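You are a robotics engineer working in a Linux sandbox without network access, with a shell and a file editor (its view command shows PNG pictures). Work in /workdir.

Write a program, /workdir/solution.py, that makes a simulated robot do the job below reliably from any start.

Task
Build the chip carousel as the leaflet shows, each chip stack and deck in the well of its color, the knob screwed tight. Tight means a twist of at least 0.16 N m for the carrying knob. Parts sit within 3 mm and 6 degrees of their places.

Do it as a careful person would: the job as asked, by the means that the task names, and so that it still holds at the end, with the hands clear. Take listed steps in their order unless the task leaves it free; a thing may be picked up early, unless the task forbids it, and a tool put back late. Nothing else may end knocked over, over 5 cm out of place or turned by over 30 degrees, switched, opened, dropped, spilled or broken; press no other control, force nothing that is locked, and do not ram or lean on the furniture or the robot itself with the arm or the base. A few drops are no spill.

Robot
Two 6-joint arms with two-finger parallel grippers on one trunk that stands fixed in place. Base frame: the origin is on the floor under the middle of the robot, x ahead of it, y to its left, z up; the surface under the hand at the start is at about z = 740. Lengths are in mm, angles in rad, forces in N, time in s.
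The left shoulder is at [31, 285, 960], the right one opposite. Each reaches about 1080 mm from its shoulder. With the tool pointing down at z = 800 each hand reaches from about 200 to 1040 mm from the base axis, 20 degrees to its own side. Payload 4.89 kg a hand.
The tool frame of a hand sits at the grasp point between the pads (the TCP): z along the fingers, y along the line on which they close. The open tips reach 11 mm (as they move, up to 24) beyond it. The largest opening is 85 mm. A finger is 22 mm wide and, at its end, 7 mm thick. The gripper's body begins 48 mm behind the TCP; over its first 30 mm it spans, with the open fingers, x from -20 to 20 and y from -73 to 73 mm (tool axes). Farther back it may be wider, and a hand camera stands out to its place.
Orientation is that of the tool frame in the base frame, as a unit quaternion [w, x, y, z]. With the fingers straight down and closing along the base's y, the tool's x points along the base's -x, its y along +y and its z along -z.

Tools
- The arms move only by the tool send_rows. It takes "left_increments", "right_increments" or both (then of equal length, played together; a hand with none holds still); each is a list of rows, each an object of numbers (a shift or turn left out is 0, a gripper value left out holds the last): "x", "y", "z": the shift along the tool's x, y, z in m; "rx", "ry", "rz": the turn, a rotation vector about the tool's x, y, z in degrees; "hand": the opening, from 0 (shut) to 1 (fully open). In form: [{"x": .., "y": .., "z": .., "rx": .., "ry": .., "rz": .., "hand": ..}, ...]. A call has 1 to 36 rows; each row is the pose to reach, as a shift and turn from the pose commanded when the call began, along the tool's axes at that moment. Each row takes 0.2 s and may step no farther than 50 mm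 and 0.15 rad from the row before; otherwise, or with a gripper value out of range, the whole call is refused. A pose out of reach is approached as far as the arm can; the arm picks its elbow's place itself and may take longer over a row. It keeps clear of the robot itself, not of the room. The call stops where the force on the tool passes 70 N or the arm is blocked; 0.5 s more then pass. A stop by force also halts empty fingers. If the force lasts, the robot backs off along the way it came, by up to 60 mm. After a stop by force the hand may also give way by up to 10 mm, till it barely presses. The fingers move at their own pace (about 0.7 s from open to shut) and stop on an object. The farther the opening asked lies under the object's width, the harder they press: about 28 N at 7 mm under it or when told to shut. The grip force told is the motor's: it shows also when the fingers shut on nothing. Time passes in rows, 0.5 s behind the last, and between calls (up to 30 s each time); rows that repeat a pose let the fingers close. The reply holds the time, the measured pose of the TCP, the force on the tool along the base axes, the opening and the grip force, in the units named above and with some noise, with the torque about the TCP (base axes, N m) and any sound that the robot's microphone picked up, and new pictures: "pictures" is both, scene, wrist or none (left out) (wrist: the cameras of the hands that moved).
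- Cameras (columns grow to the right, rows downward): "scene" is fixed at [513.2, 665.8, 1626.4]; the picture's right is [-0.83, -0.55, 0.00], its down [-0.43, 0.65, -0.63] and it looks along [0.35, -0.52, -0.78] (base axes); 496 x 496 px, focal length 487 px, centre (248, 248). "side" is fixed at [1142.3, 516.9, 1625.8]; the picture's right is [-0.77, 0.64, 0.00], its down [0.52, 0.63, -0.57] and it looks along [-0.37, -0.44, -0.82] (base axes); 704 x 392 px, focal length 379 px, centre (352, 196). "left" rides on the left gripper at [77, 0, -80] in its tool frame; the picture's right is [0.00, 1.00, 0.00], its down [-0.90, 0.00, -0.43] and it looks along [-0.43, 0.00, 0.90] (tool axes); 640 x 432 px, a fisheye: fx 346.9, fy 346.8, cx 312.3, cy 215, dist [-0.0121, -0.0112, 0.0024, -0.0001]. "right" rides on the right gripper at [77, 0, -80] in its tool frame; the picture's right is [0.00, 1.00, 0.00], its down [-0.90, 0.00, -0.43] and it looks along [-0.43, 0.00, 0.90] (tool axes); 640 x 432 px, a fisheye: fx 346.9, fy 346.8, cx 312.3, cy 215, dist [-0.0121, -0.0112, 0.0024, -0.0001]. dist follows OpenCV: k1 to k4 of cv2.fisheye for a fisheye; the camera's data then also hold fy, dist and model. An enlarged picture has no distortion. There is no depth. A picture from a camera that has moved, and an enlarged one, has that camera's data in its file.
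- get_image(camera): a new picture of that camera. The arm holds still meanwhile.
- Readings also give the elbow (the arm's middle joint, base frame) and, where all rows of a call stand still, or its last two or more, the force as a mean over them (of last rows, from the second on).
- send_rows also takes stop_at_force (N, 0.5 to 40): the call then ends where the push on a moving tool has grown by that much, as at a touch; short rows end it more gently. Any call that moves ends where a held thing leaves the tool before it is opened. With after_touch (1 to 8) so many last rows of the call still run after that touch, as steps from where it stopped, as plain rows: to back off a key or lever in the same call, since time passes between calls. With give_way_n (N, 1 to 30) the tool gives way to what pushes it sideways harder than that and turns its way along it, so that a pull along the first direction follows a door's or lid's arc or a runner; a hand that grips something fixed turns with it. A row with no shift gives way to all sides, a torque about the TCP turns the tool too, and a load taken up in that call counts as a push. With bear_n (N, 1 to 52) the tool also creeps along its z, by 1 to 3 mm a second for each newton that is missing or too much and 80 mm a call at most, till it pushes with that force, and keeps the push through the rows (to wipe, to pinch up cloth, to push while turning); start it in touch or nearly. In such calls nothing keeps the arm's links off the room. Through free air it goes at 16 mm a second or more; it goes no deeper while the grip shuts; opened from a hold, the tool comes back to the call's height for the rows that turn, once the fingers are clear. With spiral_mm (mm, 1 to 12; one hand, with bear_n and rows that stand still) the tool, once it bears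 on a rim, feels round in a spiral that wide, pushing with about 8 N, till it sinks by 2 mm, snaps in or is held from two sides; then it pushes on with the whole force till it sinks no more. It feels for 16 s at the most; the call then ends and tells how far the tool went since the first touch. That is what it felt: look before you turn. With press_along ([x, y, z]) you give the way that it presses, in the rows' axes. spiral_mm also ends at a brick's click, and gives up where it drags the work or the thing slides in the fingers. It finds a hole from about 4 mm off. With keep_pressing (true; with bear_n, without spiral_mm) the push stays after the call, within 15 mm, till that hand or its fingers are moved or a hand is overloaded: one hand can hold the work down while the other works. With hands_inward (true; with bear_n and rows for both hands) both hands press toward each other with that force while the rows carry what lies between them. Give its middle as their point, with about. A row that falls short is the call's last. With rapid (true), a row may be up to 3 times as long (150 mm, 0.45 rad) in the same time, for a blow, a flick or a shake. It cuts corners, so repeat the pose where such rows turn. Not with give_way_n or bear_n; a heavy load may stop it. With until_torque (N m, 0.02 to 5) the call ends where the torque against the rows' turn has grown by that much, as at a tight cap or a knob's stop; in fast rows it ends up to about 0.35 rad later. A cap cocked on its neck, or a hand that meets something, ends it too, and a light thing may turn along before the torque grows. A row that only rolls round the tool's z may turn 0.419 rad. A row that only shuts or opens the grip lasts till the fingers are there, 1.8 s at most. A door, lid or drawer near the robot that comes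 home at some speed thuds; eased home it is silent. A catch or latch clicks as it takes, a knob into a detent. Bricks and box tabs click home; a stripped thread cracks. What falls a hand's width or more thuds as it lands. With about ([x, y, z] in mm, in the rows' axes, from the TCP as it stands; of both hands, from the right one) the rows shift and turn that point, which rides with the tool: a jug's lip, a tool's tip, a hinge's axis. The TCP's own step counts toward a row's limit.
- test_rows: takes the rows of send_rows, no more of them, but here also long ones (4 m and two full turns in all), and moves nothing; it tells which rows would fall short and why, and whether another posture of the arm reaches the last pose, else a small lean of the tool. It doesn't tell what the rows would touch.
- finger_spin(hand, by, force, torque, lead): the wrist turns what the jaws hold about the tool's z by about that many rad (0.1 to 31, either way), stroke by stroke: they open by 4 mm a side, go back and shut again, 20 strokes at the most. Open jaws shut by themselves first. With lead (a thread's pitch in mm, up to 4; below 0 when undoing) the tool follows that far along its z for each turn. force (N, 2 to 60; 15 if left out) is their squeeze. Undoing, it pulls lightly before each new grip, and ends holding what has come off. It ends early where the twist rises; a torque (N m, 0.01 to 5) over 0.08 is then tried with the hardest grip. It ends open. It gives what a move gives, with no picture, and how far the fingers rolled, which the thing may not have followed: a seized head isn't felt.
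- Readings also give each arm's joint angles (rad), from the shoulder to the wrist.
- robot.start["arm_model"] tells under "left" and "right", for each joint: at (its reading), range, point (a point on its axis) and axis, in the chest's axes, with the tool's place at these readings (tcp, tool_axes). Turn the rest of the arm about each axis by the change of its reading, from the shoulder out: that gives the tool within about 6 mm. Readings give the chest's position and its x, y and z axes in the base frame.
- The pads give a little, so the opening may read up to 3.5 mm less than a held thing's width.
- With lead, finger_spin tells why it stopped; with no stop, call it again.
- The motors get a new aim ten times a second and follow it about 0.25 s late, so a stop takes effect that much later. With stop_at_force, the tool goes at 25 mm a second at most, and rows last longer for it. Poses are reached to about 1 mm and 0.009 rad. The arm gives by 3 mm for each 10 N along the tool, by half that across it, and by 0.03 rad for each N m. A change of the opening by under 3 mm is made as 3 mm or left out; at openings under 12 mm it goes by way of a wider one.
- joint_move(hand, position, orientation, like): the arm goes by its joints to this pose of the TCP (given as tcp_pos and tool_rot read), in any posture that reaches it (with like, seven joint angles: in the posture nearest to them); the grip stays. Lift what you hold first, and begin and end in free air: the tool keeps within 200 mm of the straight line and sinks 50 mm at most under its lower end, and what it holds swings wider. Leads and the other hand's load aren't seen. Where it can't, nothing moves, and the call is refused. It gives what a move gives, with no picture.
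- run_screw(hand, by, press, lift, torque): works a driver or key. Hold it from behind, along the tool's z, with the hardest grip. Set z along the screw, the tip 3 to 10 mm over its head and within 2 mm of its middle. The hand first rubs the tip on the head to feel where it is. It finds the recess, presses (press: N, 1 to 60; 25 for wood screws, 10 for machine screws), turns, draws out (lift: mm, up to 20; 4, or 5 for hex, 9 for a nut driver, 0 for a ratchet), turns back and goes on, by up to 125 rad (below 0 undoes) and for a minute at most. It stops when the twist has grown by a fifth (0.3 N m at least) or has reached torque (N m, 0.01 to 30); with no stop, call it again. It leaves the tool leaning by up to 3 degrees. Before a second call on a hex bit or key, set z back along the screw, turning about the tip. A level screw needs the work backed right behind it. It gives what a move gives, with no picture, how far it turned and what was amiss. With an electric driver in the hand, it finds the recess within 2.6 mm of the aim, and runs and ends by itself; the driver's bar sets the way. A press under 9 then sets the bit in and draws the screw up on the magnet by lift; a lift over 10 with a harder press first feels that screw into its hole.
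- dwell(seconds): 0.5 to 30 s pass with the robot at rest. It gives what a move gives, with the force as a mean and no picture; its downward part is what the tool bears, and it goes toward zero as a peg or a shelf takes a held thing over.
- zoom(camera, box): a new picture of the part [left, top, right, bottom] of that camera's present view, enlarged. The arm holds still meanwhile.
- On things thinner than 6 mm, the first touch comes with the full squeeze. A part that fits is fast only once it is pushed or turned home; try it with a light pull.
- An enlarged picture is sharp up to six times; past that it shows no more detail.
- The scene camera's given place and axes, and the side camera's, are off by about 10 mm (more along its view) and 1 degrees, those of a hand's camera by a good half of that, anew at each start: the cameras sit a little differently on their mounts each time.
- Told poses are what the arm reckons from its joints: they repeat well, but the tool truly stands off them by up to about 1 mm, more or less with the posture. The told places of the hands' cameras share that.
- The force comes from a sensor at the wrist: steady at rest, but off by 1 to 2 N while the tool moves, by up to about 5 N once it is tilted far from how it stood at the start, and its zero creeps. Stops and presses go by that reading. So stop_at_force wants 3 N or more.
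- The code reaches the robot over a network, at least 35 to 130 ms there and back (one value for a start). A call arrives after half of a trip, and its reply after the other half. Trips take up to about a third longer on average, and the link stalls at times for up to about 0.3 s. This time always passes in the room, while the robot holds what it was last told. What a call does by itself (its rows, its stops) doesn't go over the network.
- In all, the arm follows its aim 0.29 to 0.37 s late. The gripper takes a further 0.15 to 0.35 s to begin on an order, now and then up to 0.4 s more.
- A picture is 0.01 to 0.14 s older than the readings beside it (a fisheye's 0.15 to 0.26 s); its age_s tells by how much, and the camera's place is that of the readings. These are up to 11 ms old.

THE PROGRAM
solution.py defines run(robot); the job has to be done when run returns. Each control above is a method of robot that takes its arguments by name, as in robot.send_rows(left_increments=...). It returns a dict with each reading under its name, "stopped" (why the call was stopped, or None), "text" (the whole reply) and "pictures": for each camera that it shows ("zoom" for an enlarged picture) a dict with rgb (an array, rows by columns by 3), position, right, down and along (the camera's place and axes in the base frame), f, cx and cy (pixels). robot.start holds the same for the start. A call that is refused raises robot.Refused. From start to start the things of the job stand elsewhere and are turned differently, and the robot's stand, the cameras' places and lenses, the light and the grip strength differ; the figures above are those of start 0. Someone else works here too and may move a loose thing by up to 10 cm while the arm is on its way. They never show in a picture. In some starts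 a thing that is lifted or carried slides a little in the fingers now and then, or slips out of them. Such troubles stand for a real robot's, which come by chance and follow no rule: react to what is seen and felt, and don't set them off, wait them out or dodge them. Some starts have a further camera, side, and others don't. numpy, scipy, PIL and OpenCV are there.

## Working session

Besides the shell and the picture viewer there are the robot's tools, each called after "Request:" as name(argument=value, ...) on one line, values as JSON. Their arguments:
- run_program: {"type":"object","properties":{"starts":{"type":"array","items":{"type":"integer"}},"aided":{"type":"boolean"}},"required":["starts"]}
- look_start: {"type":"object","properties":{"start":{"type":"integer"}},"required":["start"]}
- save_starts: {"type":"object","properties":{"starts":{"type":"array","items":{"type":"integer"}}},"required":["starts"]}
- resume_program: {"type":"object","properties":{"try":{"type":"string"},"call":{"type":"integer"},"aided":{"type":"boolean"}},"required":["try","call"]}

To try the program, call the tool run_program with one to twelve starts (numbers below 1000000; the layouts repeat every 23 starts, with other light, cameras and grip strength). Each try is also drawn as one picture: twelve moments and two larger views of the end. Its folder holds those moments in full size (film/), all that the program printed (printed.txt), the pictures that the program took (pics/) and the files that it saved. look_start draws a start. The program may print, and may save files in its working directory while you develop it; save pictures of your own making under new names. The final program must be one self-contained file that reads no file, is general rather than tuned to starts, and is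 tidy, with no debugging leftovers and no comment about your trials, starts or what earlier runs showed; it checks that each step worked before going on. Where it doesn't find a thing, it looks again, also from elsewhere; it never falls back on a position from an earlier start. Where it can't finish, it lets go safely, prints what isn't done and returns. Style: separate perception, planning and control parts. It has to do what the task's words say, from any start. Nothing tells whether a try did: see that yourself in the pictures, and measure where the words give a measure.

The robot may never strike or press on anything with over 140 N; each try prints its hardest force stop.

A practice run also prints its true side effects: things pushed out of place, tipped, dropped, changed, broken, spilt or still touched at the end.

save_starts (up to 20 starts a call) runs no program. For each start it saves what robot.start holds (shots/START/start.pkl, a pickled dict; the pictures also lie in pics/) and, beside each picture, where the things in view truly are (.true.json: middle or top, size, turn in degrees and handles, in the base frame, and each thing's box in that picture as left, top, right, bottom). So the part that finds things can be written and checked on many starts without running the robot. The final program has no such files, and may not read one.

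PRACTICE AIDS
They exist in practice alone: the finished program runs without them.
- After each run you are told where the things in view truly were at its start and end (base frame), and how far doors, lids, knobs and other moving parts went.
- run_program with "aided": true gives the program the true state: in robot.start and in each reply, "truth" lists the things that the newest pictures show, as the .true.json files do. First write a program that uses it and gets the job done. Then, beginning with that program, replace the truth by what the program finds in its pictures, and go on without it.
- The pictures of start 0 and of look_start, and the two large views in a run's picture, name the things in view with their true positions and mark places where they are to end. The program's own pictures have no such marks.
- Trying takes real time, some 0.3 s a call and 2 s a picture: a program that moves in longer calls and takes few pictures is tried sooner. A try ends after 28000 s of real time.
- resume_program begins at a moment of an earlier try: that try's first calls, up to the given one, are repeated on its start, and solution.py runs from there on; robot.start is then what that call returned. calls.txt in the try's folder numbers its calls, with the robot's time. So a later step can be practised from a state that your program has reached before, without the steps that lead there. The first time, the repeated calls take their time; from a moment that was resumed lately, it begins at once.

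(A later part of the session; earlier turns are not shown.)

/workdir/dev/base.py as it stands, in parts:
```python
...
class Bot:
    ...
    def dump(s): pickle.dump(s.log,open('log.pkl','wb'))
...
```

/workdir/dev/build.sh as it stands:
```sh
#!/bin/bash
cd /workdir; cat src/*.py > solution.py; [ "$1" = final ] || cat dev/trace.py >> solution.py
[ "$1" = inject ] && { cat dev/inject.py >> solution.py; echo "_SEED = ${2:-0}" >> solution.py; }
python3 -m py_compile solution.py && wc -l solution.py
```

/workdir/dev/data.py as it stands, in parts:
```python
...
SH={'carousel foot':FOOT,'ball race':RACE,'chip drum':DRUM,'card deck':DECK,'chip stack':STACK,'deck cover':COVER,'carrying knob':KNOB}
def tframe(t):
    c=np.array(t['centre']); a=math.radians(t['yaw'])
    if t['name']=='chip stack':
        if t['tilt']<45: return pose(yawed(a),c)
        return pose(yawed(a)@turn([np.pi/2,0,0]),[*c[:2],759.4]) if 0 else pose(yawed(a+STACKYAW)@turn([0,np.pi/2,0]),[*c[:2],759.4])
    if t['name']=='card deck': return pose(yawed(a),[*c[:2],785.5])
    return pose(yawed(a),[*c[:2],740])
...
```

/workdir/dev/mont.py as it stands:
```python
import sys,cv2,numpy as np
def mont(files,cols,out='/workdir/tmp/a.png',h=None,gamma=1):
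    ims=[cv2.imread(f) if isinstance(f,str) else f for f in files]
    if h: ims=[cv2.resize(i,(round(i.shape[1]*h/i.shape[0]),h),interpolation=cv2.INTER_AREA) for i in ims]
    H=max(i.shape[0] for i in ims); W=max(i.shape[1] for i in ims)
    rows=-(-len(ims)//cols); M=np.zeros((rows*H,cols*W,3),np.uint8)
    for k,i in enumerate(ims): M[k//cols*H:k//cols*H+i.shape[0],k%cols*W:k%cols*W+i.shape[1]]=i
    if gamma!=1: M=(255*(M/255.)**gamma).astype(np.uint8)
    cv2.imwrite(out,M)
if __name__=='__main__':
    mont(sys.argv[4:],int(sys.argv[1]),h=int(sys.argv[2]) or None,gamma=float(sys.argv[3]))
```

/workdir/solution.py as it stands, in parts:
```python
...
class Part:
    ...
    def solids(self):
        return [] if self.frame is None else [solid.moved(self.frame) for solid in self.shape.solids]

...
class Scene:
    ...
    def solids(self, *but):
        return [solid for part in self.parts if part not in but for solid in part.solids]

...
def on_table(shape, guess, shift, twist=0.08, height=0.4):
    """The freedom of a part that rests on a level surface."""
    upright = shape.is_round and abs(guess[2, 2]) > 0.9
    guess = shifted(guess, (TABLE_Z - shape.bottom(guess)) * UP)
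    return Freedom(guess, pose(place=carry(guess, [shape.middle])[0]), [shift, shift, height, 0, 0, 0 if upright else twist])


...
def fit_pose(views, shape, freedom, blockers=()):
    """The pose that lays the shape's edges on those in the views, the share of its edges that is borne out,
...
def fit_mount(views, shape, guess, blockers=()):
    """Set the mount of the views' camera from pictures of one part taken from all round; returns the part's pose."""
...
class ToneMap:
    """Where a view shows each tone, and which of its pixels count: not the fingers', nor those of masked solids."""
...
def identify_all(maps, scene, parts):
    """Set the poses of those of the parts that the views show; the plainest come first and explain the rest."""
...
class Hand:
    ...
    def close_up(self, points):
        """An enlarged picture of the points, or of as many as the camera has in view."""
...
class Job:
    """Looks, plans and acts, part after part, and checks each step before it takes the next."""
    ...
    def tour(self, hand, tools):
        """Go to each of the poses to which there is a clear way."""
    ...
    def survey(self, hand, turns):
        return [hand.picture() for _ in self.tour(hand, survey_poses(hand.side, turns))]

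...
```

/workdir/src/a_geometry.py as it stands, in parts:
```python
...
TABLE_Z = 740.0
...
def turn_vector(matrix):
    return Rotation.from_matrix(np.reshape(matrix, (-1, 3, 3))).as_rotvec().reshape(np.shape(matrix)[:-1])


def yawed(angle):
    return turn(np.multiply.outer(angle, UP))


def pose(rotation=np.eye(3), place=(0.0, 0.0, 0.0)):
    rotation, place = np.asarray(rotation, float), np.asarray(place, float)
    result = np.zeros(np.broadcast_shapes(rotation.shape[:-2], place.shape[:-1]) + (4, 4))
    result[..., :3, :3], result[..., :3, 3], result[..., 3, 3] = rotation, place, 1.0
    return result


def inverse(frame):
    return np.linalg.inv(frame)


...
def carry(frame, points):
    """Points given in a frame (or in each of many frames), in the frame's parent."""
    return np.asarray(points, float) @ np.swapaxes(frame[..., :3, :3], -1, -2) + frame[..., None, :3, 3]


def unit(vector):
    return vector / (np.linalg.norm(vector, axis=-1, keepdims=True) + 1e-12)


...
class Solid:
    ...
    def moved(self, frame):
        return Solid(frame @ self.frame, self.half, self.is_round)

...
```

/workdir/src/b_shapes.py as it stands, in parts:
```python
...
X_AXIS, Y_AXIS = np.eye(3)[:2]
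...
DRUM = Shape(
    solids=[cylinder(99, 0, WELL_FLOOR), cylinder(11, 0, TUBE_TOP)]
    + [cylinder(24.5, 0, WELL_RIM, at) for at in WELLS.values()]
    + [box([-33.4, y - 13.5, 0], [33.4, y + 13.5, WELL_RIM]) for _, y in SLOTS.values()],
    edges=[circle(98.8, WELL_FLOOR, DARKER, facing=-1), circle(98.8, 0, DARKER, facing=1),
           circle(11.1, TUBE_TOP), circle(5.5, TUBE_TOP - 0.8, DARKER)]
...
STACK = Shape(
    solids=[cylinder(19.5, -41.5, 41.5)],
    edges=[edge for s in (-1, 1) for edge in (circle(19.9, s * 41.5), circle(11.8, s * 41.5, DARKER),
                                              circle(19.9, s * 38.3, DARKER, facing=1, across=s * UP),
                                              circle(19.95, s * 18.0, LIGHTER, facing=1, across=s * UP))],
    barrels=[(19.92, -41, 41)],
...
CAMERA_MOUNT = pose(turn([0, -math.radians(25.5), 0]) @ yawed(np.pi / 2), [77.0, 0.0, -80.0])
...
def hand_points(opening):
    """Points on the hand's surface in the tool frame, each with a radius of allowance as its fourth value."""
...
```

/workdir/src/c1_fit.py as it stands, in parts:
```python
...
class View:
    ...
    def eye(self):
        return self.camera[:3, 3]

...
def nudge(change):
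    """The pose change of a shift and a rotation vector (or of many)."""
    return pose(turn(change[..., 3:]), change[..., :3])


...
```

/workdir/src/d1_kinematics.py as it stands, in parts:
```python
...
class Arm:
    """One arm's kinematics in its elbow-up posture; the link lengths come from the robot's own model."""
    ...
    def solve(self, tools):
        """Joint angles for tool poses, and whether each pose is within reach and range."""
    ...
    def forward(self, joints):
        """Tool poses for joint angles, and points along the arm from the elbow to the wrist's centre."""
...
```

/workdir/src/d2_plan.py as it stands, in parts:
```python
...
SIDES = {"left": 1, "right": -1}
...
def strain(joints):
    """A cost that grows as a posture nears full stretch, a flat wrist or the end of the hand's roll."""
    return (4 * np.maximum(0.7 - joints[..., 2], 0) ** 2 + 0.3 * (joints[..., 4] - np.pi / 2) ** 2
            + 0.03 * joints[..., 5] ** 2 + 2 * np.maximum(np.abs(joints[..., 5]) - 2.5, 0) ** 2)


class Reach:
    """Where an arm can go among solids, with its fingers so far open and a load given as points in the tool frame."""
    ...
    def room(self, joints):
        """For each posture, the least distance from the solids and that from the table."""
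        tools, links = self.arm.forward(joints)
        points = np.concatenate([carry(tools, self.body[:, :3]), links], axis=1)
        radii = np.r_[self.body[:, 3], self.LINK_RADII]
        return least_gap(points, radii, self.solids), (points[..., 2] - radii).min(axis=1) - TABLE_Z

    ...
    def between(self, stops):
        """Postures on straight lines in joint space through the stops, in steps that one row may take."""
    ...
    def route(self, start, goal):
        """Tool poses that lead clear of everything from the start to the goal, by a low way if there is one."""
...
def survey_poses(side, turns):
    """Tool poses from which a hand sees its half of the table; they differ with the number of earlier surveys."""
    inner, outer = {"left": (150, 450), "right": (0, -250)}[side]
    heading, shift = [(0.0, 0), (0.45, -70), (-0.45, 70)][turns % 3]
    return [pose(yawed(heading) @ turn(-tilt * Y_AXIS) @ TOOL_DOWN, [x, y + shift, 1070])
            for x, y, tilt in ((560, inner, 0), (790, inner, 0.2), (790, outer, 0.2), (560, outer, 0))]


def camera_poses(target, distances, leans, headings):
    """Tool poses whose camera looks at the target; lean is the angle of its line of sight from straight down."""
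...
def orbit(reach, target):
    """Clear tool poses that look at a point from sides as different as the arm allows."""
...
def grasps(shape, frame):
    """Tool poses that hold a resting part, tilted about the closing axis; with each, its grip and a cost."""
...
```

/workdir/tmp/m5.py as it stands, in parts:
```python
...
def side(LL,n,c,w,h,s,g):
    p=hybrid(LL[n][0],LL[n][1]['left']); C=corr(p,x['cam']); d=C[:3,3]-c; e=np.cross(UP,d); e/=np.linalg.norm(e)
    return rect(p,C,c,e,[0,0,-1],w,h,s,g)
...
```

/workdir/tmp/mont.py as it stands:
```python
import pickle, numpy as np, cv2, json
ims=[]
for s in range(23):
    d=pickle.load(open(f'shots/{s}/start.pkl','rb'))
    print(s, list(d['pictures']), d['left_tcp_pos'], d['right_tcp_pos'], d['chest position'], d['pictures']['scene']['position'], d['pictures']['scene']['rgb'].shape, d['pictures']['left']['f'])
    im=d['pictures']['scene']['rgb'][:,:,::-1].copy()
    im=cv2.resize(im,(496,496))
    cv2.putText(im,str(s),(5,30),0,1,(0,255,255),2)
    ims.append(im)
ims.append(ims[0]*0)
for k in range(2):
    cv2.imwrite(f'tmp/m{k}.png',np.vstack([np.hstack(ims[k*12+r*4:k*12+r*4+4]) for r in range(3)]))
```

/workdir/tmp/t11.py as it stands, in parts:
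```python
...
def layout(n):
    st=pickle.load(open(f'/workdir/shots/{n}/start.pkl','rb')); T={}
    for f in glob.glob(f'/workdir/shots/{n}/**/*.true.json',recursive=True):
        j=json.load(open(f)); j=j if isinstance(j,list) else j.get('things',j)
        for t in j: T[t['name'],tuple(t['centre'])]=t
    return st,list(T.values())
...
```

View /workdir/tmp/a.png

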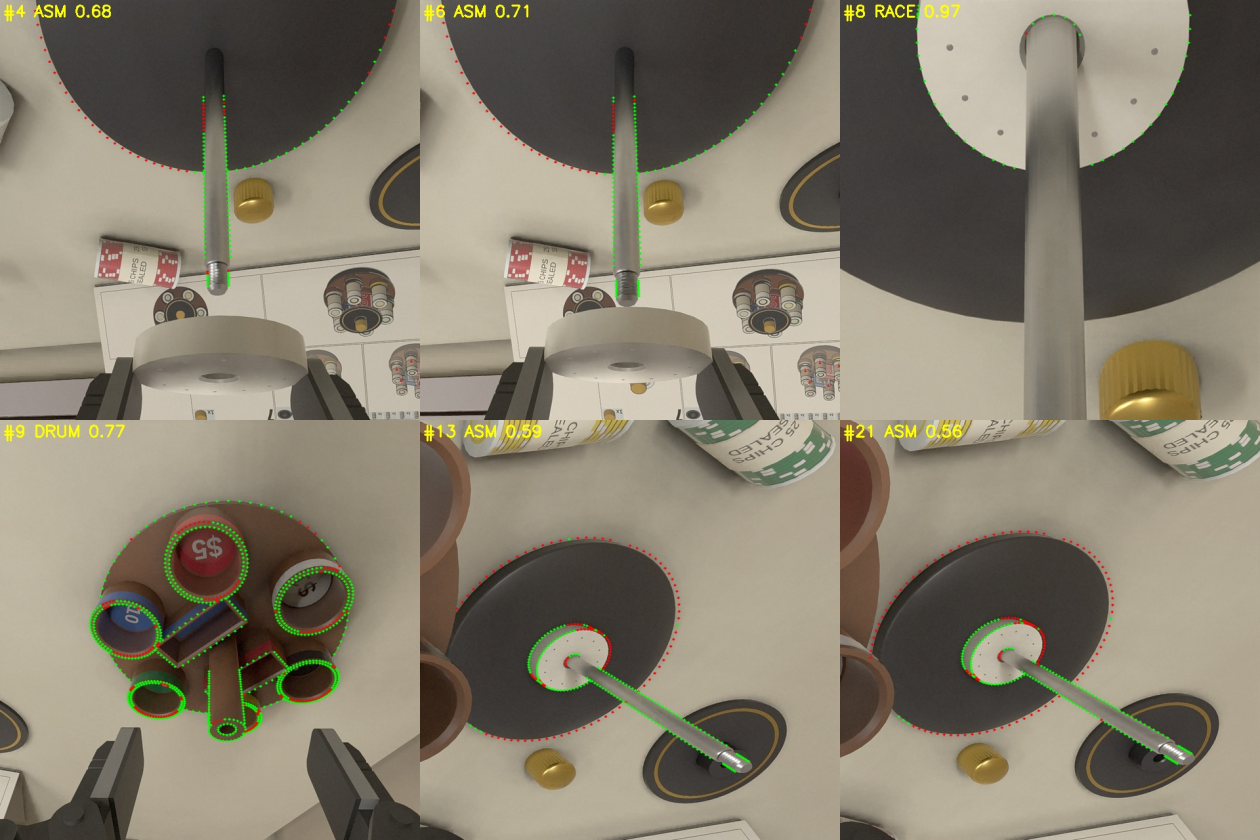

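```bash
cd /workdir; cat tmp/t11.py | head -20; cat > tmp/t28.py <<'E'
import sys; sys.argv=sys.argv[:1]
__name__='x'; exec(open('/workdir/tmp/t11.py').read())
def cov(tools,target,size=40):
    H=np.diag(1/np.array([6,6,6,.012,.012,.012,10,10,1,.08])**2)
    for T in tools:
        def meas(x):
            C=T@CAMERA_MOUNT@nudge(x[:6]); F=pose(yawed(x[9]),target+x[6:9]); return inverse(C)@F
        M=meas(np.zeros(10)); p=M[:3,3]; d=unit(p); u=unit(np.cross(d,[0,1,0])); v=np.cross(d,u)
        J=[]
        for i in range(10):
            x=np.zeros(10); x[i]=1e-4; N=meas(x); dp=(N[:3,3]-p)/1e-4; r=turn_vector(N[:3,:3]@M[:3,:3].T)/1e-4
            J.append([dp@u/.5,dp@v/.5,dp@d/2,r@d/(.2/size)])
        J=np.array(J); H+=J@J.T
    C=np.linalg.inv(H)[:6,:6]; out=[]
    for q in ([0,0,0],[-50,0,200],[-80,250,200]):
        p=carry(inverse(CAMERA_MOUNT),[q])[0]; G=CAMERA_MOUNT[:3,:3]@np.c_[np.eye(3),-np.cross(np.eye(3),-p).T*-1]
        G=CAMERA_MOUNT[:3,:3]@np.array([(carry(nudge(1e-4*e),[p])[0]-p)/1e-4 for e in np.eye(6)]).T
        out+=list(np.sqrt(np.diag(G@C@G.T)))
    return np.r_[out,1000*np.sqrt(np.diag(C)[3:])]
def orbit2(reach,target,n=8,dist=(260,380),side=130,scale=150):
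    tools=camera_poses(target,dist,[0.25,0.55,0.8],np.arange(-np.pi,np.pi,0.4))[0]
    tools=(tools[:,None]@pose(place=np.outer([-side,side],Y_AXIS))).reshape(-1,4,4)
    joints,ok=reach.arm.solve(tools); tools,joints=tools[ok],joints[ok]
    fit=(strain(joints)<1.0)&(np.minimum(*reach.room(joints))>25)&(tools[:,2,3]>TABLE_Z+150)
    tools,joints=tools[fit],joints[fit]
    if len(tools)<20: return []
    feat=np.c_[(tools[:,:3,:3]*[1,1,2]).reshape(-1,9),carry(inverse(tools),[target])[:,0]/scale]
    ch=[int(joints[:,5].argmin())]
    while len(ch)<n: ch.append(int(np.linalg.norm(feat[:,None]-feat[ch],axis=2).min(axis=1).argmax()))
    return list(tools[sorted(ch,key=lambda i:joints[i,5])])
R={}
for n in range(0,23,2):
    st,T=layout(n); P=[t for t in T if t['name'] in SH]; solids=[s.moved(tframe(t)) for t in P for s in SH[t['name']].solids]
    for h in ('left','right'):
        arm=Arm(h,st); handy=arm.base+[560,-150*SIDES[h],-200]
        t=min((t for t in P if SH[t['name']] in (DRUM,STACK)),key=lambda t:np.linalg.norm(t['centre']-handy)-150*(SH[t['name']] is DRUM)); c=np.array(t['centre'],float)
        reach=Reach(arm,solids,85); size=100 if SH[t['name']] is DRUM else 40
        for k,f in dict(old=orbit,n6=lambda r,c:orbit2(r,c,6),n8=orbit2,n8w=lambda r,c:orbit2(r,c,8,(240,400),150,120),n10=lambda r,c:orbit2(r,c,10)).items():
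            o=f(reach,c)
            if len(o): R.setdefault((k,size),[]).append(cov(o,c,size))
for k,v in sorted(R.items()): print(k,len(v),np.mean(v,axis=0),np.max(v,axis=0)[[1,7]])
E
python3 tmp/t28.py
```

```text
exec(open('/workdir/dev/data.py').read())
import json
def layout(n):
    st=pickle.load(open(f'/workdir/shots/{n}/start.pkl','rb')); T={}
    for f in glob.glob(f'/workdir/shots/{n}/**/*.true.json',recursive=True):
        j=json.load(open(f)); j=j if isinstance(j,list) else j.get('things',j)
        for t in j: T[t['name'],tuple(t['centre'])]=t
    return st,list(T.values())
if __name__=='__main__':
    print(len(hand_points(55)))
    for n in range(23):
        st,T=layout(n); print(n,len(T),[t['centre'][:2] for t in T if t['name'] in('leaflet','carousel foot')],end=' | ')
('n10', 40) 15 [0.58 0.76 0.67 0.24 0.25 0.67 0.43 0.25 0.93 2.39 2.7  1.34] [0.82 0.27]
('n10', 100) 9 [0.39 0.76 0.64 0.23 0.25 0.64 0.44 0.24 0.92 1.43 2.72 1.28] [0.81 0.27]
('n6', 40) 15 [0.96 1.08 0.89 0.34 0.35 0.89 0.74 0.35 1.27 4.03 3.82 2.37] [1.16 0.4 ]
('n6', 100) 9 [0.53 1.07 0.86 0.34 0.33 0.87 0.63 0.33 1.31 2.09 3.93 2.01] [1.14 0.36]
('n8', 40) 15 [0.73 0.89 0.76 0.29 0.3  0.76 0.55 0.29 1.06 2.97 3.12 1.69] [1.01 0.32]
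('n8', 100) 9 [0.46 0.91 0.73 0.28 0.29 0.74 0.51 0.28 1.06 1.7  3.23 1.56] [1.01 0.32]
('n8w', 40) 15 [0.6  0.76 0.76 0.32 0.3  0.73 0.47 0.29 0.94 2.04 2.46 1.23] [0.77 0.3 ]
('n8w', 100) 9 [0.44 0.75 0.75 0.33 0.29 0.75 0.47 0.28 0.94 1.3  2.47 1.2 ] [0.76 0.29]
('old', 40) 15 [ 2.35  2.34  1.03  0.49  0.41  1.03  2.26  0.57  2.72 10.02 10.    8.72] [2.34 0.59]
('old', 100) 9 [ 2.35  2.32  1.03  0.49  0.35  1.03  1.48  0.38  2.66 10.02  9.96  4.94] [2.32 0.39]
```

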